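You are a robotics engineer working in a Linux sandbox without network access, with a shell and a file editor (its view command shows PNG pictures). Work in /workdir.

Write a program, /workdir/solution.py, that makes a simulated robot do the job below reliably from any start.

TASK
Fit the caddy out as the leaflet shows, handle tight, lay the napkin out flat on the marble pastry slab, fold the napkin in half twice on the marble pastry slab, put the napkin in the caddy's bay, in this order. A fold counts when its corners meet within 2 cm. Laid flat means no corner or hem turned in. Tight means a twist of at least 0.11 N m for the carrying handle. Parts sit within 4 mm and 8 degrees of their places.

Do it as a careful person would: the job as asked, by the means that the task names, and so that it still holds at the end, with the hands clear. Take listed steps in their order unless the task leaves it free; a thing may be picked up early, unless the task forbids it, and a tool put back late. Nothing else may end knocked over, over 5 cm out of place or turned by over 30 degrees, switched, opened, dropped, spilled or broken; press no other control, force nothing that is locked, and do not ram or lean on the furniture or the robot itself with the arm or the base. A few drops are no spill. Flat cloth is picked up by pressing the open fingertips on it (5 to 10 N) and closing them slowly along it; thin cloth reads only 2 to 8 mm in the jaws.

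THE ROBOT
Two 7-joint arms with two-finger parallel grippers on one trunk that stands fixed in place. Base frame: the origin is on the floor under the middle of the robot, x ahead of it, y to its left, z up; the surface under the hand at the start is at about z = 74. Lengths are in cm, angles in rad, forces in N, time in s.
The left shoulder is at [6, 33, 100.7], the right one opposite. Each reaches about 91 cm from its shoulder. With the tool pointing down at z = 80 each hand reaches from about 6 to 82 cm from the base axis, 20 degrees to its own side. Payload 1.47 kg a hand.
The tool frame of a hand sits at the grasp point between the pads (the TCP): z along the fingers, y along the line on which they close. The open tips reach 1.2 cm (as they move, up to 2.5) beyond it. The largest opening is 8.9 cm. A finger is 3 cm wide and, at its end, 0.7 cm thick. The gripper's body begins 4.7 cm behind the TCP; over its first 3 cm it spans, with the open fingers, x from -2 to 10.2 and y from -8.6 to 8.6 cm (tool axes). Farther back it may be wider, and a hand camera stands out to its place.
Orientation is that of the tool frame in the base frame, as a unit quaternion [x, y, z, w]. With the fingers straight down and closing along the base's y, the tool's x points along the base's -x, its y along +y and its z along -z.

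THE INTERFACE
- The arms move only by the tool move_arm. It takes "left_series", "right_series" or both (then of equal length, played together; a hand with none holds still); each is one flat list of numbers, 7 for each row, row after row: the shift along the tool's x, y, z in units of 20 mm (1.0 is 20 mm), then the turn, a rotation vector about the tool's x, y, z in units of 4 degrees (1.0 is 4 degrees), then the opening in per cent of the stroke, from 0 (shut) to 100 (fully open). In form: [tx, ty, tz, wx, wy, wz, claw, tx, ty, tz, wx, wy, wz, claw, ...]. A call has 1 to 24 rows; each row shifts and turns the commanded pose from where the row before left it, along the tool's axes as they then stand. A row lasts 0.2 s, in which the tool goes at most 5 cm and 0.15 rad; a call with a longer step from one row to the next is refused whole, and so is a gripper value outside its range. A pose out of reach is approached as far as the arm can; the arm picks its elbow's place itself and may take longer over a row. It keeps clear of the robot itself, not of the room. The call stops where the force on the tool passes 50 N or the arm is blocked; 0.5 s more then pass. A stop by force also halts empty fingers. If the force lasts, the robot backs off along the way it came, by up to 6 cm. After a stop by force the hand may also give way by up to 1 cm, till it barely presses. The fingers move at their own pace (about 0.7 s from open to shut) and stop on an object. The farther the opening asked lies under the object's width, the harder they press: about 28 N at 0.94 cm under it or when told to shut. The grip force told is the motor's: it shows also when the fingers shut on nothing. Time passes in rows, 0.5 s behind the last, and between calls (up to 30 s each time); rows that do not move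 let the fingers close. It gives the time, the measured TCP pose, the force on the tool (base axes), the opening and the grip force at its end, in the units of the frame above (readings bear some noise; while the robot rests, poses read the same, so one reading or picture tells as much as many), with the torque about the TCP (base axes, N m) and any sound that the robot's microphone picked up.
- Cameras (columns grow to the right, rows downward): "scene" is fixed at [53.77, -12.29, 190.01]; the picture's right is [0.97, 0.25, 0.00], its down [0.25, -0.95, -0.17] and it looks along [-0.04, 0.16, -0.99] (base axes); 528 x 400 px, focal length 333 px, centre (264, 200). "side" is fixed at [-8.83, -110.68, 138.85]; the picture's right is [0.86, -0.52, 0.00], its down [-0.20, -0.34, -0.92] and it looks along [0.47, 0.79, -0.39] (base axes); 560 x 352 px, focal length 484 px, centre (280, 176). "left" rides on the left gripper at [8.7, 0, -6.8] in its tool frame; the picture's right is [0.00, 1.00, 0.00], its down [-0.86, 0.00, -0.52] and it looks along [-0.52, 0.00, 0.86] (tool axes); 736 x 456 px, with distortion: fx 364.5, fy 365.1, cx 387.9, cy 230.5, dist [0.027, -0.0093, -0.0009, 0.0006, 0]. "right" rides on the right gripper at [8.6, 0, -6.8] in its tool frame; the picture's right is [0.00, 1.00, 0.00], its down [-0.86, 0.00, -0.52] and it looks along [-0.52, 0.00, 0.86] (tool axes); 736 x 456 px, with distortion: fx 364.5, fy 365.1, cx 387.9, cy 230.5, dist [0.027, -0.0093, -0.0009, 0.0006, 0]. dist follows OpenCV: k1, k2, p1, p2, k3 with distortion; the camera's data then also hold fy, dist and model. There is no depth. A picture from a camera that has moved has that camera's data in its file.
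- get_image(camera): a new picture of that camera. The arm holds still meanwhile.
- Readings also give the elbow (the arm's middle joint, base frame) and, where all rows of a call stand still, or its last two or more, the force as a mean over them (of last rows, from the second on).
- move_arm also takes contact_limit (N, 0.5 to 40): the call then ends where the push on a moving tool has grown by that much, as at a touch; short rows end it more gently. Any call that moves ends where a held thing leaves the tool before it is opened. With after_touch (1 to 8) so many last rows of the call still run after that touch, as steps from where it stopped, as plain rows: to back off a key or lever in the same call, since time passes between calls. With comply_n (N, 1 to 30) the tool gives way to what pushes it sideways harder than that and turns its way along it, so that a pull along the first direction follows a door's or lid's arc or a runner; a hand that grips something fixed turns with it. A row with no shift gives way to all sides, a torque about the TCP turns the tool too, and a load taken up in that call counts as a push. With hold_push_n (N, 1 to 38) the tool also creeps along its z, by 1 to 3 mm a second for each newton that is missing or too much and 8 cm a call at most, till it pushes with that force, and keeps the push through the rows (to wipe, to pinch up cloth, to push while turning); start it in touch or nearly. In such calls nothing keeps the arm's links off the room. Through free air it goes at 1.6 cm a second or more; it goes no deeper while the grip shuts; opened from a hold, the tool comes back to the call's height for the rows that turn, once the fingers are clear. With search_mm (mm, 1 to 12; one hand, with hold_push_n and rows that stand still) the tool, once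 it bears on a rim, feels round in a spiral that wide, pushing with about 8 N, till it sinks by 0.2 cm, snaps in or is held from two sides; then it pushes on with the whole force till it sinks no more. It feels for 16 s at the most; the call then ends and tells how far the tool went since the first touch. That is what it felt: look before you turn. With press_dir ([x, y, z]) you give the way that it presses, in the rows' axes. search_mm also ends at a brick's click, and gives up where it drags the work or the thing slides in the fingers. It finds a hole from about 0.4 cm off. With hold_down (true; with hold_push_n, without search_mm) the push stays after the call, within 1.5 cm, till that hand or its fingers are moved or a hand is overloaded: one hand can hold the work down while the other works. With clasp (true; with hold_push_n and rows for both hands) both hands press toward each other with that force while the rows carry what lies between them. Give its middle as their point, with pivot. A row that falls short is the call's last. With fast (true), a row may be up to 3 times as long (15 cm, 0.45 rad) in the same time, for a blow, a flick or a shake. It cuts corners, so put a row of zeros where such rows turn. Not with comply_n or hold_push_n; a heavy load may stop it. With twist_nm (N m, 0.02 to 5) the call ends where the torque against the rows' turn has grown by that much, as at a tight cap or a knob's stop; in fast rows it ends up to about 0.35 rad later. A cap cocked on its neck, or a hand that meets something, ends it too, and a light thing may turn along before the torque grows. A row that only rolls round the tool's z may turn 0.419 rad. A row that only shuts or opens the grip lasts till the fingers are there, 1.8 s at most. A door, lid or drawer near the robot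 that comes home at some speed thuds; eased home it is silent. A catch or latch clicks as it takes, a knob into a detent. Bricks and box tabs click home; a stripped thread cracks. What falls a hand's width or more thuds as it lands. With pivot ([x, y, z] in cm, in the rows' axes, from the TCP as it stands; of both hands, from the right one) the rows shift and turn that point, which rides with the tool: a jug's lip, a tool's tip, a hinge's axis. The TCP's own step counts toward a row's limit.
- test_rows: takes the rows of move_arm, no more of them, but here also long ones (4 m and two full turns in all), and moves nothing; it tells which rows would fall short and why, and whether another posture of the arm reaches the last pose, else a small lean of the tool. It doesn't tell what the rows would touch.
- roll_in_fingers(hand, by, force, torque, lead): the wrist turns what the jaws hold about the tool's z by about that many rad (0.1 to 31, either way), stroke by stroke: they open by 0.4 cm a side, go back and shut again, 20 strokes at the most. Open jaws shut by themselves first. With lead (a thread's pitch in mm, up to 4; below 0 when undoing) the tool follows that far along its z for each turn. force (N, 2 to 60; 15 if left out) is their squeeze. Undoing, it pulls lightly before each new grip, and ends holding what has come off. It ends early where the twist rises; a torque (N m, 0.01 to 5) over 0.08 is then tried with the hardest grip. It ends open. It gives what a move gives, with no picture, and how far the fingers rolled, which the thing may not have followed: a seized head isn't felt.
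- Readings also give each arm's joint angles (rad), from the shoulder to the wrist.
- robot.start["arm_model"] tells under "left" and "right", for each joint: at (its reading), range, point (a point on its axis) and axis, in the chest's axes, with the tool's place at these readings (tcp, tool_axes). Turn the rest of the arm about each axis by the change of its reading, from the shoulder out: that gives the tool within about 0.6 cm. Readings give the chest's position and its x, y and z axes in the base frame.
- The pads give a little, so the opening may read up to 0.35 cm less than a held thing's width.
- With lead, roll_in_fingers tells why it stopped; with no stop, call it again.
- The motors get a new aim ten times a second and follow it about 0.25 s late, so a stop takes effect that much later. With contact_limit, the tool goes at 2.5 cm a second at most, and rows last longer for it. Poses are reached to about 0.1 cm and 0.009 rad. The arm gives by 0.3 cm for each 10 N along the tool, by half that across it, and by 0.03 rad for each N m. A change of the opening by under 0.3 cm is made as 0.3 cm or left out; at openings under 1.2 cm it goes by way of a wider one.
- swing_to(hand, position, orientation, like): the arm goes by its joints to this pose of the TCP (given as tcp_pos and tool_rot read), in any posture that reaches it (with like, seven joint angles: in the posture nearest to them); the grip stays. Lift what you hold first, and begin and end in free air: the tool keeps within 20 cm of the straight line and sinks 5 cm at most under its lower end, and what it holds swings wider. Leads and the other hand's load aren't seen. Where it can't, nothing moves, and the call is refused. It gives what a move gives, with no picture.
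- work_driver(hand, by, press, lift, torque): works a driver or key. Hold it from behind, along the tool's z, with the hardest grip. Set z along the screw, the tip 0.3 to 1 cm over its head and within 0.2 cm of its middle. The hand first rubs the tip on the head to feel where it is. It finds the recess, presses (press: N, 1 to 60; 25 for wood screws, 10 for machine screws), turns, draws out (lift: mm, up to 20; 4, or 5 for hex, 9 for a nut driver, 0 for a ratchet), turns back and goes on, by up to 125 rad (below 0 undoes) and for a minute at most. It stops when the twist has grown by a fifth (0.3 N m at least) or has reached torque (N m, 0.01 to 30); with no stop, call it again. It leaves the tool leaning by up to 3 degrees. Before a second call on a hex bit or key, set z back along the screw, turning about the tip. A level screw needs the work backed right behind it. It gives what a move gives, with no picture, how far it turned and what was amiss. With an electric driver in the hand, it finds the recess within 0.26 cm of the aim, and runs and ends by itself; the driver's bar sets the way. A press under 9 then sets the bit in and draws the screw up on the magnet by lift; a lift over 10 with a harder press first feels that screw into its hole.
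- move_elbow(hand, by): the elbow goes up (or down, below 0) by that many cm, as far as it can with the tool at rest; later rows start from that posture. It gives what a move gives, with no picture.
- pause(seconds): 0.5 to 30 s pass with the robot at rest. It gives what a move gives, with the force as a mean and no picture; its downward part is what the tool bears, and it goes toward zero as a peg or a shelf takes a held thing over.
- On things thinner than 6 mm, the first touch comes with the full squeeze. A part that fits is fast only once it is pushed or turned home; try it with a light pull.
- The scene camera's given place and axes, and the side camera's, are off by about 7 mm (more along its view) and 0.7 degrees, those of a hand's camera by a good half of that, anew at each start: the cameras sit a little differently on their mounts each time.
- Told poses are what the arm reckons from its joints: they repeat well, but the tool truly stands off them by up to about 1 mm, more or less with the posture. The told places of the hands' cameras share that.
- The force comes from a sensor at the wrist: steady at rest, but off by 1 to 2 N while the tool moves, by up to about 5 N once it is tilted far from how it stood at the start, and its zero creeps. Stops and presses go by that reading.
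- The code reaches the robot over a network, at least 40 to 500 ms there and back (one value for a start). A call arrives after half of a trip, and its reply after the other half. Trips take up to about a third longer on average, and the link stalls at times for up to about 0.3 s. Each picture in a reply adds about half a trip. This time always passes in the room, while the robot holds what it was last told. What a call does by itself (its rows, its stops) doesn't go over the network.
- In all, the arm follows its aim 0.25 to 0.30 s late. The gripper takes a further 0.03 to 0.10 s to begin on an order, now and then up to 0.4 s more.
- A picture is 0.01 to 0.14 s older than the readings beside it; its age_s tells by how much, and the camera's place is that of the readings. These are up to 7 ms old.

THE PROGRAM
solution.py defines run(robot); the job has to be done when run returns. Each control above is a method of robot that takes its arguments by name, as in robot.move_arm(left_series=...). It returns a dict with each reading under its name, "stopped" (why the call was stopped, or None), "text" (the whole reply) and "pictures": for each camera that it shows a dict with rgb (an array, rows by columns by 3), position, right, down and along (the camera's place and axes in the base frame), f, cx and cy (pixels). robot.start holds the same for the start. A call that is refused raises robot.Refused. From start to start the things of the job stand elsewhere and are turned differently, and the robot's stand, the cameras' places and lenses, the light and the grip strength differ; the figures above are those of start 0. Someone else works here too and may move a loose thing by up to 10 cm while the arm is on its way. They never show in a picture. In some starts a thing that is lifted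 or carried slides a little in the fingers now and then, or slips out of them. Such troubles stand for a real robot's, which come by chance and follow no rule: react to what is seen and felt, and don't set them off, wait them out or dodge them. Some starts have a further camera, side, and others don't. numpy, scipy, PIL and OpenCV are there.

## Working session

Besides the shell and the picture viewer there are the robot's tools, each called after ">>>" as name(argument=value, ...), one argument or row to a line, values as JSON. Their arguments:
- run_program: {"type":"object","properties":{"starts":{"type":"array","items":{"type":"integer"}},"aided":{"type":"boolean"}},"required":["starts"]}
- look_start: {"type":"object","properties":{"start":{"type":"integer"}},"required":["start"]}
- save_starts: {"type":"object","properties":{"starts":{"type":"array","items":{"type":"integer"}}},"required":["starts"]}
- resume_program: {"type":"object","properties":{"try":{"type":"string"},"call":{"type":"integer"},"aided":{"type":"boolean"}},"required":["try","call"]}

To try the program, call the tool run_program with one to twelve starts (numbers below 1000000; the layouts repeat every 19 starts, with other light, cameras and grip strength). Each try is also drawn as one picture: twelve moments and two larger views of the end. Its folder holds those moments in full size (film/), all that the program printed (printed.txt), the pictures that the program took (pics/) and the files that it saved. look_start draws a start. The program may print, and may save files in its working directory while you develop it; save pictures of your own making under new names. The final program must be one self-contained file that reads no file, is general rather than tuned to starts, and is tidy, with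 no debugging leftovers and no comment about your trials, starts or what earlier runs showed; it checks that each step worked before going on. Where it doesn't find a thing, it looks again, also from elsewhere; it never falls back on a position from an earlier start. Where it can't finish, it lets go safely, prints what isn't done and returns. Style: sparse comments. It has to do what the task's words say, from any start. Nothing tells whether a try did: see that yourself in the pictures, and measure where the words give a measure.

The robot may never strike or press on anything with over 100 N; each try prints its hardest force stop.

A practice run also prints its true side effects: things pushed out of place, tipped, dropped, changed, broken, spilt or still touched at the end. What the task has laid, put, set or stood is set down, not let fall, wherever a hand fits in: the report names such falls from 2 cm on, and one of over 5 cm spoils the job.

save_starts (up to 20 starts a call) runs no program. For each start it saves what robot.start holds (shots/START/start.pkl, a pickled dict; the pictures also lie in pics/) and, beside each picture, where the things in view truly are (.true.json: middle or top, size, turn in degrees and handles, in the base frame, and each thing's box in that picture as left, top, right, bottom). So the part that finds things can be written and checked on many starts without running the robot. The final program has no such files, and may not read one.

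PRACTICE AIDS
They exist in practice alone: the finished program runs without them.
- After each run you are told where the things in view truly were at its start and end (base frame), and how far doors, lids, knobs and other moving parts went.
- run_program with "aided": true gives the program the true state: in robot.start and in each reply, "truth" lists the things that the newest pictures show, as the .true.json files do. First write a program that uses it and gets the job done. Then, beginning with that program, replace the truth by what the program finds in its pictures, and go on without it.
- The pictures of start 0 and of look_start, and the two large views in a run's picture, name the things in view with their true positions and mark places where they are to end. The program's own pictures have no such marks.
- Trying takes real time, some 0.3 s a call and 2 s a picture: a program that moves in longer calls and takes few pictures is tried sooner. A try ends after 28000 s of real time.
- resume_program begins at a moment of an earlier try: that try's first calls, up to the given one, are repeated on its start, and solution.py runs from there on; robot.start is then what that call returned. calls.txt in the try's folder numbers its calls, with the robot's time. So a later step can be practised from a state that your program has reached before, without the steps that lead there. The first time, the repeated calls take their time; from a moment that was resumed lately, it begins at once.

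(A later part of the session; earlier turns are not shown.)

```bash
cd /workdir; cat src/cloth_see.py; cat src/exp16.py src/exp7.py src/dbg.py src/dbgc.py
```

```text
# ---------------------------------------------------------------- seeing the napkin

SIDE = 33.0
PITCH = SIDE / 8
STRIPE = 0.75
CHECK = PITCH - STRIPE


def disc(radius):
    size = 2 * int(round(radius)) + 1
    return cv2.getStructuringElement(cv2.MORPH_ELLIPSE, (size, size))


def largest(mask):
    labels, _ = ndimage.label(mask)
    return ndimage.binary_fill_holes(labels == 1 + np.argmax(np.bincount(labels.ravel())[1:]))


def straight(points, hem, picked):
    """The line (normal, offset) through most of the picked points, which lie about along a hem."""
    along, inward = ((points - hem.ends.mean(0)) @ way for way in (hem.way, hem.inward))
    line = np.array([0, np.median(inward[picked]) if picked.sum() > 10 else 0])
    for _ in range(8 * (picked.sum() > 10)):
        line = np.polyfit(along, inward, 1, w=picked / np.hypot(1, (inward - np.polyval(line, along)) / 0.25))
    normal = hem.inward - line[0] * hem.way
    return np.array([*normal, normal @ hem.ends.mean(0) + line[1]])


def crossing(*lines):
    return np.linalg.lstsq(np.array(lines)[:, :2], np.array(lines)[:, 2], rcond=None)[0]


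class Hem:
    """A straight stretch of the napkin's own edge, with the cloth on its left."""

    def __init__(self, start, end):
        self.ends, self.length, self.way = np.array([start, end]), norm(end - start), unit(end - start)
        self.inward = across(self.way)
        self.checks, self.corner = [], [0.0, 0.0]


def edges_of(shape):
    corners = shape.corners()
    return [Hem(start, end) for start, end in zip(corners, np.roll(corners, -1, 0))]


class Cloth:
    """The napkin as pictures from above show it: outline, whole checks and hems."""

    def __init__(self, views, centre, z, slab):
        self.grid = grid = Grid(centre, 42, 0.125, z)
        self.rgb, self.seen = np.zeros(grid.shape + (3,), np.uint8), np.zeros(grid.shape, bool)
        for view in views:
            seen = view.sees(grid.points)
            self.rgb[seen], self.seen = view.sample(view.rgb, grid.points)[seen], self.seen | seen
        self.tone = greenness(self.rgb)
        sure = self.seen & (self.tone > 0.25)
        if sure.sum() * grid.step ** 2 < 30:
            raise Failed("the napkin is not in view")
        green = (self.seen & (self.tone > 0.33 * np.median(self.tone[sure]))).astype(np.uint8)
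        green = cv2.morphologyEx(green, cv2.MORPH_OPEN, disc(1))
        self.mask = self._with_border(largest(cv2.morphologyEx(green, cv2.MORPH_CLOSE, disc(1.1 / grid.step))), slab)
        self.green = (green > 0) & self.mask
        self.area = self.mask.sum() * grid.step ** 2
        self.centre = grid.xy[self.mask].mean(0)
        self.cut = grid.xy[ndimage.binary_dilation(self.mask, iterations=8) & ~self.seen]
        contour = max(cv2.findContours(self.mask.astype(np.uint8), cv2.RETR_EXTERNAL,
                                       cv2.CHAIN_APPROX_NONE)[0], key=len)
        self.outline = grid.place(contour[:, 0, ::-1])
        if cv2.contourArea(self.outline.astype(np.float32), oriented=True) < 0:
            self.outline = self.outline[::-1]
        self.checks = self._whole_checks()
        self.hems = self._hems()

    def _with_border(self, mask, slab):
        """Adds the pale stripes along the edge, which are yellower than marble and greener than wood."""
        logs = np.log(cv2.GaussianBlur(self.rgb.astype(np.float32), (0, 0), 1.0) + 4)
        away, on_slab, pale = ndimage.distance_transform_edt(~mask) * self.grid.step, slab.margin(self.grid.xy), mask.copy()
        for ground, tint, rise in ((on_slab > 0.5, logs[..., 1] - logs[..., 2], 0.065), (on_slab < -0.5, self.tone, 0.15)):
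            ring = (ground & self.seen & (away > 1.3) & (away < 3)).astype(np.float32)
            weight = cv2.GaussianBlur(ring, (0, 0), 12)
            beside = cv2.GaussianBlur(tint * ring, (0, 0), 12) / (weight + 1e-6)
            pale |= ground & self.seen & (away < 1.1) & (weight > 0.01) & (tint > beside + rise)
        return largest(mask | cv2.morphologyEx(pale.astype(np.uint8), cv2.MORPH_OPEN, disc(2)))

    @cached_property
    def shape(self):
        """The rectangle that fits the outline best."""
        centre, size, angle = cv2.minAreaRect(self.outline.astype(np.float32))
        rect = Rect(centre, math.radians(angle), size)
        for _ in range(3):
            local = rect.local(self.outline)
            axis = np.argmin(rect.size / 2 - abs(local), 1)
            sides = [local[(axis == i) & (sign * local[:, i] > 0)] for i in (0, 1) for sign in (-1, 1)]
            if min(map(len, sides)) < 10:
                break
            spread = np.concatenate([(side - side.mean(0)) @ (1, 1j) * (1j if i < 2 else 1) for i, side in enumerate(sides)])
            low, high = np.reshape([np.median(side[:, i // 2]) for i, side in enumerate(sides)], (2, 2)).T
            rect = Rect(rect.world((low + high) / 2), rect.angle + np.angle((spread ** 2).sum()) / 2, high - low)
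        return rect

    @cached_property
    def corners(self):
        """Where the straight lines along the outline's four sides cross."""
        lines = [straight(self.outline, edge, (abs((self.outline - edge.ends.mean(0)) @ edge.way) < edge.length / 2 - 1.5)
                          & ((self.outline - edge.ends[0]) @ edge.inward < 4)) for edge in edges_of(self.shape)]
        return np.array([crossing(lines[index - 1], line) for index, line in enumerate(lines)])

    @cached_property
    def edges(self):
        return [Hem(start, end) for start, end in zip(self.corners, np.roll(self.corners, -1, 0))]

    @cached_property
    def dents(self):
        """Where the outline falls short of a whole napkin's, as (depth, place on the outline, way out)."""
        dents = []
        for index, edge in enumerate(self.edges):
            before, after = self.edges[index - 1], self.edges[index - 3]
            out = -unit(edge.inward + before.inward)
            near = self.outline[np.argmin(np.linalg.norm(self.outline - edge.ends[0], axis=1))]
            gap = norm(near - edge.ends[0])
            dents.append((gap, near, out if gap < 1.5 else unit(out + unit(edge.ends[0] - near))))
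            along, inward = ((self.outline - edge.ends[0]) @ way for way in (edge.way, edge.inward))
            for share in (0.27, 0.73):
                notch = inward * ((inward < 8) & (abs(along - share * edge.length) < 0.23 * edge.length)
                                  & (np.minimum(along, edge.length - along) > 2 + 1.5 * inward))
                short = SIDE - before.length - share * (after.length - before.length)
                place = self.outline[np.argmax(notch)] if notch.max() > short else edge.ends[0] + share * edge.length * edge.way
                dents.append((max(notch.max(), short), place, -edge.inward))
        return dents

    def covers(self, xy):
        return self.grid.read(self.mask, xy) > 0.5

    def top_corner(self, index):
        """The top layer's corner near that of the outline, found by its checks, and how well these match."""
        step, ways = self.grid.step, np.array([self.edges[index].way, -self.edges[index - 1].way])
        span, reach = np.arange(0, 2 * PITCH, step), np.arange(-1.4, 3.4 + 2 * PITCH, step)
        checks = cv2.GaussianBlur(np.outer(*[span % PITCH < CHECK] * 2).astype(np.float32), (0, 0), 1.5)
        matches = []
        for spins in itertools.product(np.linspace(-0.15, 0.15, 7), repeat=2):
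            axes = np.array([ray(bearing(way) + spin) for way, spin in zip(ways, spins)])
            patch = self.grid.read(self.green, self.corners[index] + lattice(reach, reach) @ axes).reshape(len(reach), -1)
            match = cv2.matchTemplate(cv2.GaussianBlur(patch, (0, 0), 1.5), checks, cv2.TM_CCOEFF_NORMED)
            merit = match - 0.045 * step * np.indices(match.shape).sum(0)
            cell = np.unravel_index(np.argmax(merit), merit.shape)
            matches.append((merit[cell], match[cell], self.corners[index] + reach[list(cell)] @ axes, axes))
        _, match, corner, axes = max(matches, key=lambda found: found[0])
        beyond = lattice((-0.5, -0.35), np.linspace(0.4, 3, 8))
        striped = [self.grid.read(self.mask & ~self.green, corner + strip @ axes).mean() > 0.6 for strip in (beyond, beyond[:, ::-1])]
        whole = self.grid.read(self.green, corner + lattice(*[np.linspace(0.4, 3, 8)] * 2) @ axes).mean()
        return corner - STRIPE * np.array(striped) @ axes, match * whole

    def _whole_checks(self):
        checks = []
        labels, _ = ndimage.label(self.green)
        for index, box in enumerate(ndimage.find_objects(labels), 1):
            xy = self.grid.xy[box][labels[box] == index]
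            area = len(xy) * self.grid.step ** 2
            if not 0.72 * CHECK ** 2 < area < 1.3 * CHECK ** 2:
                continue
            centre = xy.mean(0)
            angle = (np.angle(np.sum(((xy - centre) @ [1, 1j]) ** 4)) + np.pi) / 4
            local = (xy - centre) @ np.array([ray(angle), across(ray(angle))]).T
            sides = np.ptp(local, axis=0)
            if area > 0.86 * sides.prod() and np.all(abs(sides - CHECK) < 0.65):
                checks.append((centre, angle))
        return checks

    def _hems(self):
        hems = []
        probe = np.array([(out, side) for out in (1.5, 2.2, 2.9) for side in (-1.1, 0, 1.1)])
        for (centre, angle), quarter in itertools.product(self.checks, range(4)):
            out = ray(angle + quarter * np.pi / 2)
            edge = centre + out * CHECK / 2
            beyond = edge + probe @ np.array([out, across(out)])
            if self.covers(beyond).any() or self.grid.read(self.seen, beyond).min() < 0.5:
                continue
            found = Hem(*self._follow(self.outline[np.argmin(np.linalg.norm(self.outline - edge, axis=1))], across(out)))
            if abs(found.way @ out) > 0.13 or not -0.5 < (edge - found.ends[0]) @ found.inward < STRIPE + 0.5:
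                continue
            for hem in hems:
                if np.linalg.norm(hem.ends - found.ends, axis=1).max() < 2.5:
                    break
            else:
                hems.append(hem := found)
            hem.checks.append(centre)
        for hem, other, end in itertools.product(hems, hems, (0, 1)):
            if abs(other.way @ hem.way) < 0.25 and norm(other.ends[1 - end] - hem.ends[end]) < 2.6:
                reach = (other.ends[0] - hem.ends[0]) @ other.inward / (hem.way @ other.inward)
                gap = np.linalg.norm(self.outline - hem.ends[0] - reach * hem.way, axis=1).min()
                hem.corner[end] = 1.0 if gap < 0.55 else 0.5
        return [hem for hem in hems if len(hem.checks) > 1 or any(hem.corner)]

    def tips(self):
        """Jutting points of the outline as (likeness to a true corner, place, way out), best first."""
        steps = np.linalg.norm(np.diff(self.outline, axis=0, append=self.outline[:1]), axis=1)
        run = np.cumsum(steps) - steps

        def outline_at(offset):
            return np.stack([np.interp(run + offset, run, xy, period=steps.sum()) for xy in self.outline.T], -1)

        arms = [(outline_at(5.0 * side) - outline_at(0.5 * side)) @ [1, 1j] for side in (-1, 1)]
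        bend = np.angle(-arms[1] / arms[0])
        slope = np.gradient(cv2.GaussianBlur(self.tone, (0, 0), 1.0))
        slope = (slope[0] + 1j * slope[1]) * ndimage.binary_erosion(self.mask, iterations=6)
        weave = slope ** 4 / (abs(slope) ** 2 + 1e-9)
        tips = []
        for i in np.flatnonzero((bend > 0.6) & (bend == ndimage.maximum_filter1d(bend, 41, mode="wrap"))):
            out = np.angle(-sum(arm[i] / abs(arm[i]) for arm in arms))
            near = np.linalg.norm(self.grid.xy - self.outline[i], axis=-1) < 8.0
            grain = weave[near].sum() / (abs(weave[near]).sum() + 1e-9)
            square = np.mean([np.real(grain * np.conj(arm[i] / abs(arm[i])) ** 4) for arm in arms])
            tips.append((square - 0.6 * abs(bend[i] - np.pi / 2), self.outline[i], ray(out)))
        return sorted(tips, key=lambda tip: -tip[0])

    def _follow(self, point, way):
        """The ends of the straight run of the outline through a point."""
        count = len(self.outline)
        middle = int(np.argmin(np.linalg.norm(self.outline - point, axis=1)))
        ring = np.roll(self.outline, count // 2 - middle, axis=0)
        for tolerance in (0.7, 0.9, 1.0):
            off = np.flatnonzero(abs((ring - point) @ across(way)) > tolerance)
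            first = off[off < count // 2].max(initial=-1) + 1
            run = ring[first:off[off > count // 2].min(initial=count)]
            along = (run - point) @ way
            core = run[(along > along.min() + 0.8) & (along < along.max() - 0.8)]
            if len(core) > 20:
                point, fitted = core.mean(0), np.linalg.svd(core - core.mean(0), full_matrices=False)[2][0]
                way = fitted * np.sign(fitted @ way)
        along, off = (run - point) @ way, (run - point) @ across(way)
        ends = []
        for limit, sign in ((along.min(), 1), (along.max(), -1)):
            near = abs(along - limit - 2.0 * sign) < 1.0
            ends.append(point + limit * way + (np.median(off[near]) if near.any() else 0) * across(way))
        return ends


def trailing_hem(views, seam, z, slab):
    """The hem that lies along the seam's y axis while the rest hangs, and how far it is from lying flat."""
    points = [np.zeros((0, 2))]
    for view in views:
        with suppress(Failed):
            cloth = Cloth([view], seam.centre, z, slab)
            points.append(cloth.outline[cloth.grid.read(ndimage.binary_erosion(cloth.seen, iterations=8), cloth.outline) > 0.5])
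    points = np.concatenate(points)
    ahead, aside = seam.local(points).T
    right, front, left, _ = edges_of(Rect(seam.world((-SIDE / 2, 0)), seam.angle, (SIDE, SIDE)))
    ends = []
    for sign, side in ((-1, right), (1, left)):
        line = straight(points, front, (ahead > -5) & (abs(sign * aside - 10.5) < 4))
        ends.append(crossing(line, straight(points, side, (sign * aside > 11) & (abs(points @ line[:2] - line[2] - 3.5) < 2.5))))
    hem, middle = Hem(*ends), points[(ahead > -5) & (abs(aside) < 12)]
    if len(middle) < 50:
        return front, np.inf
    return hem, max(np.percentile(abs((middle - ends[0]) @ hem.inward), 85), abs(hem.length - SIDE),
                    *(np.linalg.norm(points - end, axis=1).min() for end in ends))
def corners_now(self):
    return np.array(TRUTH['napkin']['own_corners'])
def local_q(self, cloth, index):
    q = corners_now(self); place = cloth.corners[index]; R = np.array([cloth.edges[index].way, -cloth.edges[index - 1].way])
    if abs(R[0] @ self.spines[-1]) < 0.7: R = R[::-1]
    q = q[np.argsort(np.linalg.norm(q[:, :2] - place, axis=1))[:2 * len(self.spines)]]; q = q[np.argsort(-q[:, 2])]
    return max(norm(a - b) for a, b in itertools.combinations(q, 2)), np.round(at((q[:, :2] - place) @ R.T, q[:, 2] - 74), 1), R
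def seen_gap(self, cloth, index, est, corners, match):
    if 'napkin' not in TRUTH: return log(self.rig, 'GAP', NPIC[0], len(self.spines), est, est)
    gap, q, R = local_q(self, cloth, index)
    log(self.rig, 'GAP', NPIC[0], len(self.spines), gap, est, 'm', match, 'doubt', self.doubt, 'seen', np.round((np.array(corners) - cloth.corners[index]) @ R.T, 1), 'q', q)
    if TRUTH_DECIDES:
        self.lump(cloth, index); self.rig.picture('scene')
        log(self.rig, 'FELT', len(self.spines), self.bulge, *local_q(self, cloth, index)[:2])
        return 1.0 if gap < 3.2 + 1.5 * (len(self.spines) - 1) else gap
Napkin.seen_gap = seen_gap
ORDER = [None]
def seen_hem(self, seam):
    if 'napkin' not in TRUTH: return
    q = corners_now(self); order = np.argsort(q[:, 2]); local = seam.local(q)
    ORDER[0] = [i for pair in (order[:2], order[2:]) for i in sorted(pair, key=lambda i: local[i, 1])]
    log(self.rig, 'HEM', NPIC[0], seam.centre, np.degrees(seam.angle), np.round(at(local, q[:, 2] - 74)[ORDER[0]], 1))
Napkin.seen_hem = seen_hem
def released(self, hold, frame):
    if hold.kind in ('half', 'fold') and 'napkin' in TRUTH:
        self.rig.picture('right')
        q = corners_now(self)
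        local = at(Rect(frame.world((hold.sense * hold.depth, 0)), frame.angle + np.pi * (hold.sense < 0)).local(q), q[:, 2] - 74)
        local = local[ORDER[0]] if ORDER[0] is not None else local
        log(self.rig, 'RELEASED', NPIC[0], hold.kind, hold.sense, OFF_CENTRE, np.round(local, 1))
Napkin.released = released
_advance = Napkin.advance
def advance(self, cloth):
    global OFF_CENTRE
    if TRUTH_DECIDES: OFF_CENTRE = (2.3, 3.4)[int(os.getcwd().rstrip('/').split('start')[-1]) % 2 if 'start' in os.getcwd() else int(1000 * self.rig.robot.start['right_tcp_pos'][0]) // 10 % 2]
    if self.rig.state['time_s'] > CAP + 90 * len(self.spines): raise Failed('time cap')
    return _advance(self, cloth)
Napkin.advance = advance
import os
CAP, TRUTH_DECIDES = 520, True
def setup(robot):
    rig = Rig(robot); room = Room(rig)
    for o in robot.start.get('truth', []): TRUTH[o['name']] = o
    slab, views = survey(rig, room)
    fitter = Fitter(rig, room, slab, views)
    for name, shape in SHAPES.items():
        fitter.seated.add(name); fitter.note(name, fitter.seat(name))
        o = TRUTH.get({'handle': 'carrying handle', 'lid': 'mustard pot lid'}.get(name, name))
        if o: room.add('loose ' + name, Rect(o['centre'], 0), o['centre'][2] + shape.height / 2, shape.radius)
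    return rig, room, slab, fitter

def run(robot):
    try:
        try: spy(robot)
        except Exception: pass
        rig, room, slab, fitter = setup(robot)
        Napkin(rig, room, slab, fitter).do()
    except Exception:
        print(traceback.format_exc(), file=LOG, flush=True)
import pickle, time, traceback
T0 = time.time(); LOG = open('log.txt', 'w')
def fmt(x):
    if isinstance(x, (np.ndarray, float, np.floating)): return np.round(x, 2).tolist()
    if isinstance(x, (tuple, list)): return [fmt(y) for y in x]
    if isinstance(x, dict): return {k: fmt(y) for k, y in x.items() if k not in ('box', 'size', 'name')}
    return x
def log(rig, *a):
    print('[%.0f/%.0f]' % (rig.state['time_s'], time.time() - T0), *[fmt(x) for x in a], file=LOG, flush=True)
TRUTH = {}
NPIC = [0]
def err(name, place):
    o = TRUTH.get({'handle': 'carrying handle', 'lid': 'mustard pot lid'}.get(name, name))
    return o and (place.along(SHAPES[name].height / 2) - o['centre'], o['tilt'])
def picture(self, camera):
    reply = self.robot.get_image(camera=camera)
    picture = reply["pictures"][camera]
    for o in reply.get('truth') or []: TRUTH[o['name']] = o
    args = (camera, self.pose(camera), self.width(camera)) if camera in HANDS else ()
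    NPIC[0] += 1
    pic = dict(picture); pic['rgb'] = cv2.imencode('.png', np.asarray(pic['rgb']))[1]
    pickle.dump(dict(picture=pic, args=args, mount=self.mount.get(camera), white=self.white.get(camera), table=self.table, truth=reply.get('truth'), time=self.state['time_s']), open('view_%03d_%s.pkl' % (NPIC[0], camera), 'wb'))
    return picture
Rig.picture = picture
_call = Rig.call
def call(self, name, **kw):
    try: return _call(self, name, **kw)
    finally:
        for line in self.state['text'].split('\n'):
            if 'out of reach' in line or 'sound' in line or 'clear of' in line or ('stop' in line and 'as was asked' not in line and 'so far' not in line): log(self, '  !', line[:200], *[np.round(self.state[h + '_joint angles'], 1) for h in HANDS if 'reach' in line])
Rig.call = call
def _hinit(self, *a):
    Exception.__init__(self, *a); print('   HALTED', str(a)[:150], file=LOG, flush=True)
Halted.__init__ = _hinit
_look = Napkin.look
def look(self):
    cloth = _look(self); n = TRUTH.get('napkin')
    extra = ()
    if n:
        q = np.array(n['own_corners']); d = sorted(norm(a - b) for a, b in itertools.combinations(q, 2))
        extra = 'open', n['lies_open'], 'top', n.get('top_z'), 'gaps', np.round(d, 1), 'z', np.round(q[:, 2] - 74, 1)
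        if self.spines:
            w = self.spines[-1]; extra += 'local', np.round(Rect(q.mean(0), bearing(w)).local(q), 1)
    log(self.rig, 'LOOK', NPIC[0], *extra, 'area', cloth.area / SIDE ** 2, 'size', cloth.shape.size, 'edges', [e.length for e in cloth.edges], 'dents', np.round([d[0] for d in cloth.dents][::3 if self.spines else 1], 1), 'cut', len(cloth.cut), 'hems', [(round(h.length), sum(h.corner)) for h in cloth.hems])
    return cloth
Napkin.look = look
def log_plan(self, plan, options, t):
    if not plan: return log(self.rig, 'NO PLAN', [(round(w), h.kind) for w, h in options])
    hold, path, st = plan
    log(self.rig, 'LAY', hold.kind, hold.frame.centre, round(np.degrees(hold.frame.angle)), 2 * hold.points[0, 1], 'sense', hold.sense, list(st[0]), 'to', path[-1][0].centre - self.slab.centre, round(np.degrees(wrap(path[-1][0].angle + np.pi * (hold.sense < 0)))),
        'lean', [norm(split(r)[0]) for _, r in st[0].values()], [norm(split(r)[0]) for _, r in st[-1].values()], 'best', max((round(w), h.kind) for w, h in options), 'tag', hold.tag, 'q1', [round(self.rig.state[h + '_joint angles'][0], 1) for h in HANDS], 'cpu', time.process_time() - t, 'tests', TESTS[:]); TESTS.clear()
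TESTS = []
_possible = Rig.possible
def possible(self, stations):
    ok = _possible(self, stations); TESTS.append(ok and 1 or LAST[0]); return ok
Rig.possible = possible
LAST = ['']
def spy(robot):
    inner = robot.test_rows
    def test_rows(**k):
        try: r = inner(**k)
        except robot.Refused as e:
            print('test refused', e, file=LOG, flush=True); raise
        LAST[0] = r['text'].replace(' hand would fall short:', '').replace('the arm would meet', '')[:50]; return r
    robot.test_rows = test_rows
```

```bash
cd /workdir; python sm.py 066 2>&1 | cut -c1-900; for s in 197 200 203 204 206 224; do tail -1 runs/066_start$s/log.txt; done
```

```text
193:  #10=26 turn+ #11=35 chord-[T21>27] #12=89d3.1 hem+ s2 #14=98d0.7 half+ F0.58 s2 #18=51 S1 G1.4/0.8 touch+ G1.2/1.2 NOPLAN slide+ #22=51 S1 fold- #24=27 S2 G1.1/1.4 touch+ slide+ #26=26 S2 stow+ #29=27 S2 G1.0/0.2 touch+
194:  #10=27 turn+ #11=31 chord-[T18>26] #12=84d4.5 hem+ s2 #13=97d1.2 s1 #14=98d0.6 half+ F0.28 s2 #18=50 S1 G0.7/0.8 touch+ G2.1/2.0 touch+ slide+ #22=49 S1 fold- #24=26 S2 G2.4/2.1 touch+ slide+ #26=25 S2 stow+ #29=25 S2 G2.7/0.8 touch+
195:  #10=30 turn+ #11=33 part+ #12=61 part- #13=92d5.1 hem+ s2 #15=98d0.6 half+ F0.43 s2 #19=50 S1 G1.1/0.8 touch+ G0.3/0.5 touch+ slide+ #23=50 S1 fold- #25=26 S2 G0.8/0.7 touch+ slide+ #27=26 S2 stow- #30=26 S2 G1.0/0.2 touch+
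196:  #10=26 turn+ #11=28 chord+[T16>26] #12=39 turn+ #13=39 part- #14=74 hem- s2 #15=98d0.9 half+ F0.45 s2 #20=51 S1 G2.1/2.2 touch+ G0.8/0.5 touch+ slide+ #24=51 S1 fold- #26=27 S2 G1.7/0.5 touch+ slide+ #28=26 S2 stow- #31=26 S2 G1.6/0.4 touch+
197:  #10=28 turn+ #11=30 chord+[T16>18] #12=37 part+ #13=58 hem- s2 #14=95d1.1 s1 #15=95d0.9 half+x1 #16=86d3.4 s1 s1 s1 #17=88d3.3 s1 s1 s1 #18=89d3.3 hem- NOPLAN s1 s1 #19=89d3.6 s1 s1 s1 #20=95d0.9 half+ F0.49 s2 #24=50 S1 G1.9/0.7 touch+ G0.5/0.7 touch+ slide+ #28=50
200:  #10=27 turn+ #11=29 chord+[F16>28] #13=60 turn+ #14=57 part- #15=49 part- #16=88d3.6 hem+ #17=86d3.9 s1 s1 s1 #19=96d1.9 hem- s2 #20=99d1.2 s1 #21=99d0.8 half+ F0.44 s2 #26=51 S1 G1.7/1.9 NOPLAN G0.3/0.5 touch+ #30=51 S1 NOPLAN tip+ #31=36
201:  #10=26 turn+ #11=27 chord-[T14>24] #12=77 hem- s2 #13=97d0.8 half+ F1.05 s2 #17=51 S1 G1.5/2.0 touch+ G1.6/2.3 touch+ slide+ #21=51 S1 fold- #23=26 S2 G2.1/1.9 touch+ slide+ #25=26 S2 stow- #28=26 S2 G2.8/0.3 touch+
202:  #10=26 turn+ #11=29 chord+[T17>20] #12=56 turn+ #13=54 hem+ #14=52 hem+ s2 #15=98d0.6 half+ F0.47 s2 #19=49 S1 G0.6/0.6 touch+ G0.4/0.5 touch+ slide+ #23=50 S1 fold- #25=26 S2 G0.7/0.5 touch+ slide+ #27=26 S2 stow- #30=26 S2 G1.9/2.3 touch+
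203:  #10=28 turn+ #11=30 chord-[T18>23] #12=71 turn+ #13=58 part- #14=76 hem+ s2 #15=80 turn+ #16=59 hem+ s2 #17=79 turn+ #18=68 hem- s2 HALT #19=79 turn+ #20=58 hem+ s2 #21=89d3.2
204:  #10=28 chord+[T15>25] #12=37 chord-x0 #13=37 chord+[F28>29] #14=45 part+ #15=86d4.4 hem+ s2 #17=84d5.1 s1 s1 s1 #18=83d4.9 hem- s2 #20=97d1.3 s1 #21=97d0.8 half+ F1.34 s2 #25=50 S1 G1.3/5.1 NOPLAN G1.1/2.0 touch+ slide+ #29=51 S1 fold- #31=26 S2 G4.0/4.6 touch+ slide+ #33=25 S2 slide+ #36=25 S2 stow- #39=25
206:  #10=29 turn+ #11=37 chord-[F23>29] #12=46 turn+ #13=46 chord-[T19>22] #14=57 part+ #15=76 hem+ s2 #16=76 turn+ #17=53 chord+[F25>29] #18=34 chord+[F25>28] #19=48 chord-[T21>27] #20=88d3.6 hem+ s2 #21=86d3.8
224:  #10=27 turn+ #11=33 chord-[T18>24] #12=75 hem+ s2 #13=95d1.8 s1 #15=96d1.1 hem- s2 #17=98d0.9 half+ F0.84 s2 #21=49 S1 G0.6/0.5 touch+ G0.1/0.8 touch+ slide+ #25=50 S1 slide+ #27=50 S1 fold- #29=26 S2 G1.0/0.6 touch+ slide+ #31=26 S2 stow-!!! #35=15 NOPLAN chord+[T12>15] #36=35
```

```bash
cd /workdir; grep -n "stow" -A14 runs/066_start224/log.txt | cut -c1-330 | head -60; echo ------; grep -n "LOOK 2[6-9]\|LOOK 3[0-3]" -A5 runs/066_start200/log.txt | cut -c1-300 | head -60
```

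```text
77:[522/1412] LAY stow [51.99, -49.47] -90 0.0 sense -1 ['right'] to [-3.59, 40.31] 94 lean [1.2] [0.19] best [2, 'stow'] tag [1.8, 5.5, -0.36, 1.2] q1 [-0.0, 0.8] cpu 0.09 tests [1, 1]
78-[535/1428] side True 0.03 [-0.2, -1.3, 0.0]
79-[538/1440] widths [0.4]
80-[541/1467] widths [0.36]
81-[550/1520]   ! right hand out of reach, approached as far as the arm can: row 8 (row 8: joint 1 at its end (1 is at the shoulder); short by 1.0 cm and 0.0 rad) [-0.5, -0.6, 0.2, 2.3, 0.1, 1.2, -0.1] [3.1, -1.2, -1.6, 1.3, -1.3, 1.6, 1.2]
82-   HALTED ('a pose is out of reach',)
83-[552/1524]   ! right hand out of reach, approached as far as the arm can: row 1 (row 1: joint 1 at its end (1 is at the shoulder); short by 1.7 cm and 0.017 rad) [-0.5, -0.6, 0.2, 2.3, 0.1, 1.2, -0.1] [3.1, -1.2, -1.6, 1.3, -1.3, 1.6, 1.2]
84-   HALTED ('a pose is out of reach',)
85-[552/1524] HALT a pose is out of reach
86-[569/1594] LOOK 35 open 0.15 top 77.9 gaps [0.4, 1.1, 1.4, 1.9, 3.0, 3.3] z [1.8, 1.7, 1.7, 2.0] local [[0.9, -0.2], [-0.1, 0.0], [-1.9, 0.7], [1.1, -0.5]] area 0.17 size [17.77, 10.19] edges [18.89, 11.08, 17.36, 9.35] dents [1.2, 1.3, 0.2, 0.4] cut 0 hems [[18, 0.0]]
87-[569/1594] STAGE 0 0 []
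88-[569/1599] NO PLAN [[0, 'turn'], [0, 'turn']]
89-[569/1609] LAY chord [56.76, 5.63] 113 12.19 sense 1 ['right', 'left'] to [-20.2, 0.51] 180 lean [0.24, 0.12] [0.24, 0.24] best [15, 'chord'] tag [4.6, 4.6, False, 0.0] q1 [-0.5, 1.9] cpu 1.39 tests [1]
90-[596/1697] widths [0.68, 0.4]
91-[597/1710] widths [0.65, 0.22]
------
59:[509/1149] LOOK 26 open 0.51 top 75.9 gaps [0.3, 1.7, 32.6, 32.8, 33.1, 33.3] z [0.2, 0.1, 0.3, 1.9] local [[0.7, 16.3], [0.9, 16.5], [-1.0, -16.7], [-0.6, -16.2]] area 0.5 size [33.22, 16.33] edges [32.92, 16.26, 33.53, 16.38] dents [0.4, 0.1, 0.3, 0.3] cut 0 hems [[34, 2.0], [16, 2.0], [16, 2.0
60-[509/1149] STAGE 1 0 0.53
61-[509/1149] GAP 26 1 1.72 1.98 m 0.9100000262260437 doubt 0.0 seen [[-0.4, -0.3], [0.0, 0.1], [1.6, -0.6]] q [[0.3, 0.6, 1.9], [-0.0, 0.1, 0.3]]
62-[509/1149] NO PLAN [[0, 'touch']]
63-[509/1150] FELT 1 0.0 1.72 [[0.3, 0.6, 1.9], [-0.0, 0.1, 0.3]]
64-[509/1151] GAP 27 1 0.3 0.51 m 0.9599999785423279 doubt 0.0 seen [[-0.1, -0.0], [0.3, 0.3], [-0.1, 0.1]] q [[-0.1, -0.2, 0.2], [0.1, -0.4, 0.1]]
--
73:[544/1223] LOOK 30 open 0.51 top 75.9 gaps [0.5, 1.7, 32.5, 32.8, 32.9, 33.3] z [0.3, 0.1, 0.3, 1.9] local [[0.5, 16.3], [0.8, 16.6], [-0.9, -16.7], [-0.5, -16.2]] area 0.5 size [33.22, 16.36] edges [32.9, 16.25, 33.51, 16.44] dents [0.5, 0.0, 0.4, 0.2] cut 0 hems [[34, 2.0], [17, 1.5], [16, 2.0]
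74-[544/1223] STAGE 1 1 0.51
75-[544/1223] jut -5.96 -0.06
76-[544/1223] NO PLAN [[32, 'hem'], [28, 'hem']]
77-[544/1237] LAY tip [61.39, -45.92] -39 0.0 sense 1 ['right'] to [23.82, -10.64] -30 lean [0.01] [0.0] best [0, 'tip'] tag [6.5, 4.6, False, 0.0] q1 [-0.3, -0.2] cpu 5.59 tests [1, 1, 1, 1, 1]
78-[568/1319] widths [0.48]
--
81:[586/1399] LOOK 31 open 0.36 top 78.3 gaps [1.8, 7.9, 15.3, 17.1, 22.8, 24.5] z [0.1, 0.3, 0.1, 0.1] area 0.36 size [13.9, 29.07] edges [14.33, 30.57, 13.41, 27.87] dents [0.9, 4.4, 3.2, 2.7, 18.9, 19.3, 3.5, 3.2, 4.4, 0.1, 19.3, 18.9] cut 0 hems [[17, 1.0], [6, 1.0], [10, 1.0]]
82-Traceback (most recent call last):
83-  File "solution.py", line 2692, in run
84-    Napkin(rig, room, slab, fitter).do()
85-    ~~~~~~~~~~~~~~~~~~~~~~~~~~~~~~~~~~^^
86-  File "solution.py", line 2596, in do
```

```bash
cd /workdir; sed -n 1,250p src/core.py
```

```text
"""Fits out the table caddy, then lays out, folds and stows the napkin."""
import copy
import itertools
import math
from contextlib import suppress
from functools import cached_property

import cv2
import numpy as np
from scipy import ndimage
from scipy.optimize import least_squares
from scipy.spatial.transform import Rotation

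HANDS = ("left", "right")
OTHER = {"left": "right", "right": "left"}
UP = np.array([0.0, 0.0, 1.0])
STROKE = 8.9
TIP, FINGER = 2.45, 1.5
CAMERA = np.array([8.7, 0, -6.8])


class Failed(Exception):
    """A step that cannot be done."""


class Halted(Exception):
    """A move that ended before its goal."""


class Slipped(Halted):
    """A move that ended because a held thing left the fingers."""


class Short(Halted):
    """A move that ended where an arm could reach no farther."""


# ---------------------------------------------------------------- geometry

def unit(v):
    v = np.asarray(v, float)
    return v / (np.linalg.norm(v, axis=-1, keepdims=True) + 1e-12)


def norm(v):
    return float(np.linalg.norm(v))


def wrap(angle):
    return (angle + np.pi) % (2 * np.pi) - np.pi


def ray(angle):
    return np.array([math.cos(angle), math.sin(angle)])


def bearing(v):
    return math.atan2(v[1], v[0])


def across(v):
    return np.array([-v[1], v[0]])


def at(xy, z):
    xy = np.asarray(xy, float)[..., :2]
    return np.concatenate([xy, np.broadcast_to(z, xy.shape[:-1])[..., None]], -1)


def ramp(value, zero, one):
    return np.clip((value - zero) / (one - zero), 0, 1)


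def turn(rotvec):
    return Rotation.from_rotvec(rotvec).as_matrix()


def rotvec(matrix):
    return Rotation.from_matrix(matrix).as_rotvec()


def swing(start, end):
    """The rotation vector of the shortest turn from one direction to another."""
    normal = np.cross(start, end)
    return unit(normal) * math.atan2(norm(normal), np.dot(start, end))


def tool(heading, lean=0.0, toward=None):
    """Tool axes with the camera's side at `heading` and the fingers leaning toward `toward`."""
    c, s = ray(heading)
    toward = heading if toward is None else toward
    tilt = np.stack([lean * np.sin(toward), -lean * np.cos(toward), 0 * lean], -1)
    return turn(tilt) @ np.array([[c, s, 0], [s, -c, 0], [0, 0, -1.0]])


def split(axes):
    """Tool axes as (swing away from straight down, heading)."""
    tilt = swing(-UP, axes[:, 2])
    return tilt, bearing(turn(-tilt) @ axes[:, 0])


def aimed(eye, target, heading):
    """The pose at which the hand's camera stands at `eye` and has `target` in the clear part of its picture."""
    axes = tool(heading)
    axes = turn(swing(axes @ (-0.36, 0, 0.93), target - eye)) @ axes
    return eye - axes @ CAMERA, axes


def tip_length(width):
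    return float(np.interp(width, [0, 1.7, 3.5, 5.3, 7.1, 8.9], [2.45, 2.52, 2.44, 2.25, 1.83, 1.22]))


def lattice(*axes):
    return np.stack(np.meshgrid(*axes, indexing="ij"), -1).reshape(-1, len(axes)).astype(float)


class Rect:
    def __init__(self, centre, angle, size=(0, 0)):
        self.centre, self.angle, self.size = np.asarray(centre, float)[:2], angle, np.asarray(size, float)
        self.axes = np.array([ray(angle), across(ray(angle))])

    def local(self, xy):
        return (np.asarray(xy, float)[..., :2] - self.centre) @ self.axes.T

    def world(self, local):
        return self.centre + np.asarray(local, float)[..., :2] @ self.axes

    def margin(self, xy):
        """How far inside the rectangle; below zero outside."""
        return (self.size / 2 - abs(self.local(xy))).min(-1)

    def corners(self):
        return self.world(np.array([(-1, -1), (1, -1), (1, 1), (-1, 1)]) * self.size / 2)


# ---------------------------------------------------------------- pictures

def pixel_values(image, pixels):
    flat = pixels.astype(np.float32).reshape(-1, 2)
    values = cv2.remap(image, np.resize(flat, (len(flat) // 512 + 1, 512, 2)), None, cv2.INTER_LINEAR)
    return values.reshape((-1,) + image.shape[2:])[:len(flat)].reshape(pixels.shape[:-1] + image.shape[2:])


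class View:
    """A picture with the place of its camera."""

    def __init__(self, picture, hand=None, pose=None, width=None, mount=None, white=None):
        self.rgb = np.asarray(picture["rgb"])
        self.hand, self.pose, self.width, self.white = hand, pose, width, white
        axes = np.array([picture["right"], picture["down"], picture["along"]], float).T
        self.told = (np.array(picture["position"], float), Rotation.from_matrix(axes).as_matrix())
        self.focal = np.array([picture["f"], picture.get("fy", picture["f"])], float)
        self.centre = np.array([picture["cx"], picture["cy"]], float) - 0.5
        self.dist = np.array(picture.get("dist", np.zeros(5)), float)
        self.correct(np.zeros(6) if mount is None else mount)
        self.clear = np.ones(self.rgb.shape[:2], np.float32)
        if pose is not None:
            half, tip = width / 2, tip_length(width) + 0.3
            for side in (-1, 1):
                corners = [(x, side * y, z) for x in (-1.8, 1.8)
                           for y, z in ((half - 0.2, tip), (half + 1.2, tip), (half - 0.2, -4.7),
                                        (half + 2.4, tip - 4.2), (half + 4.4, -4.7))]
                self.hide(pose[0] + np.array(corners) @ pose[1].T)

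    def correct(self, mount):
        origin, axes = self.told
        self.origin, self.axes = origin + axes @ mount[:3], axes @ turn(mount[3:])
        return self

    def hide(self, points):
        cv2.fillConvexPoly(self.clear, cv2.convexHull(self.project(points).round().astype(np.int32)), 0)

    def without(self, hulls):
        """The same picture with these bodies masked."""
        view = copy.copy(self)
        view.clear = self.clear.copy()
        for points in hulls:
            if ((points - self.origin) @ self.axes[:, 2]).min() > 1:
                view.hide(points)
        return view

    def _distort(self, x, y):
        k1, k2, p1, p2, k3 = self.dist
        x, y = np.clip(x, -9, 9), np.clip(y, -9, 9)
        r2 = np.minimum(x * x + y * y, 2.5)
        gain = 1 + r2 * (k1 + r2 * (k2 + r2 * k3))
        return (x * gain + 2 * p1 * x * y + p2 * (r2 + 2 * x * x),
                y * gain + p1 * (r2 + 2 * y * y) + 2 * p2 * x * y)

    def project(self, points):
        local = (np.asarray(points, float) - self.origin) @ self.axes
        depth = np.maximum(local[..., 2], 1e-3)
        x, y = self._distort(local[..., 0] / depth, local[..., 1] / depth)
        return np.stack([x, y], -1) * self.focal + self.centre

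    def sample(self, image, points):
        return pixel_values(image, self.project(points))

    def sees(self, points):
        return self.sample(self.clear, points) > 0.99

    @cached_property
    def soft(self):
        return cv2.GaussianBlur(self.rgb.astype(np.float32), (0, 0), 0.8) + 4

    @cached_property
    def paints(self):
        """How much each pixel looks like each of the things' surfaces, from 0 to 1."""
        red, light, blue = np.moveaxis(np.log(self.soft / np.float32(self.white)), -1, 0)
        red, blue = red - light, blue - light
        walnut = ramp(red + 0.6 * blue, 0.09, 0.16) * ramp(light, -0.45, -0.7)
        return {"silver": ramp(blue, -0.2, -0.08) * ramp(red, 0.14, 0.07) * ramp(light, -1.3, -0.9),
                "cream": ramp(light, -0.95, -0.65) * ramp(blue, -0.48, -0.33),
                "black": ramp(light, -0.85, -1.25) * (1 - walnut * ramp(blue, -0.35, -0.25)),
                "green": ramp(red + 0.38 * blue, -0.04, -0.12) * ramp(red, 0.17, 0.1),
                "yellow": ramp(blue, -0.42, -0.62) * ramp(red, 0.07, 0.13) * ramp(red + 0.4 * blue, 0.05, 0.0),
                "walnut": walnut, "dark": ramp(light, -0.6, -1.0)}


class Grid:
    """A level map: rows run along x, columns along y."""

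    def __init__(self, centre, half, step, z):
        self.step, self.z = step, z
        self.corner = np.asarray(centre[:2], float) - half
        self.shape = tuple(int(round(n)) + 1 for n in 2 * np.broadcast_to(half, 2) / step)
        self.xy = self.place(np.moveaxis(np.indices(self.shape), 0, -1))
        self.points = at(self.xy, z)

    def place(self, cells):
        return self.corner + np.asarray(cells, float) * self.step

    def cell(self, xy):
        return (np.asarray(xy, float)[..., :2] - self.corner) / self.step

    def read(self, image, xy):
        return pixel_values(image.astype(np.float32), self.cell(xy)[..., ::-1])


def fit_edges(views, curves, spread, reaches=(6, 3.5, 2.5)):
    """Shifts a model onto the edges in the pictures; gives the shift and the share of edges found in place.

    curves(view, shift) gives the edge points in sight as a function of the shift, and their directions.
    Each picture may also be off by about a pixel as a whole.
    """
    count, spread = len(spread), np.array(spread, float)
    x = np.zeros(count + 2 * len(views))
    for reach in reaches:
        steps, slopes, gaps, weights, total = np.arange(-reach, reach + 0.1, 0.5), [], [], [], 0
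        for index, view in enumerate(views):
```

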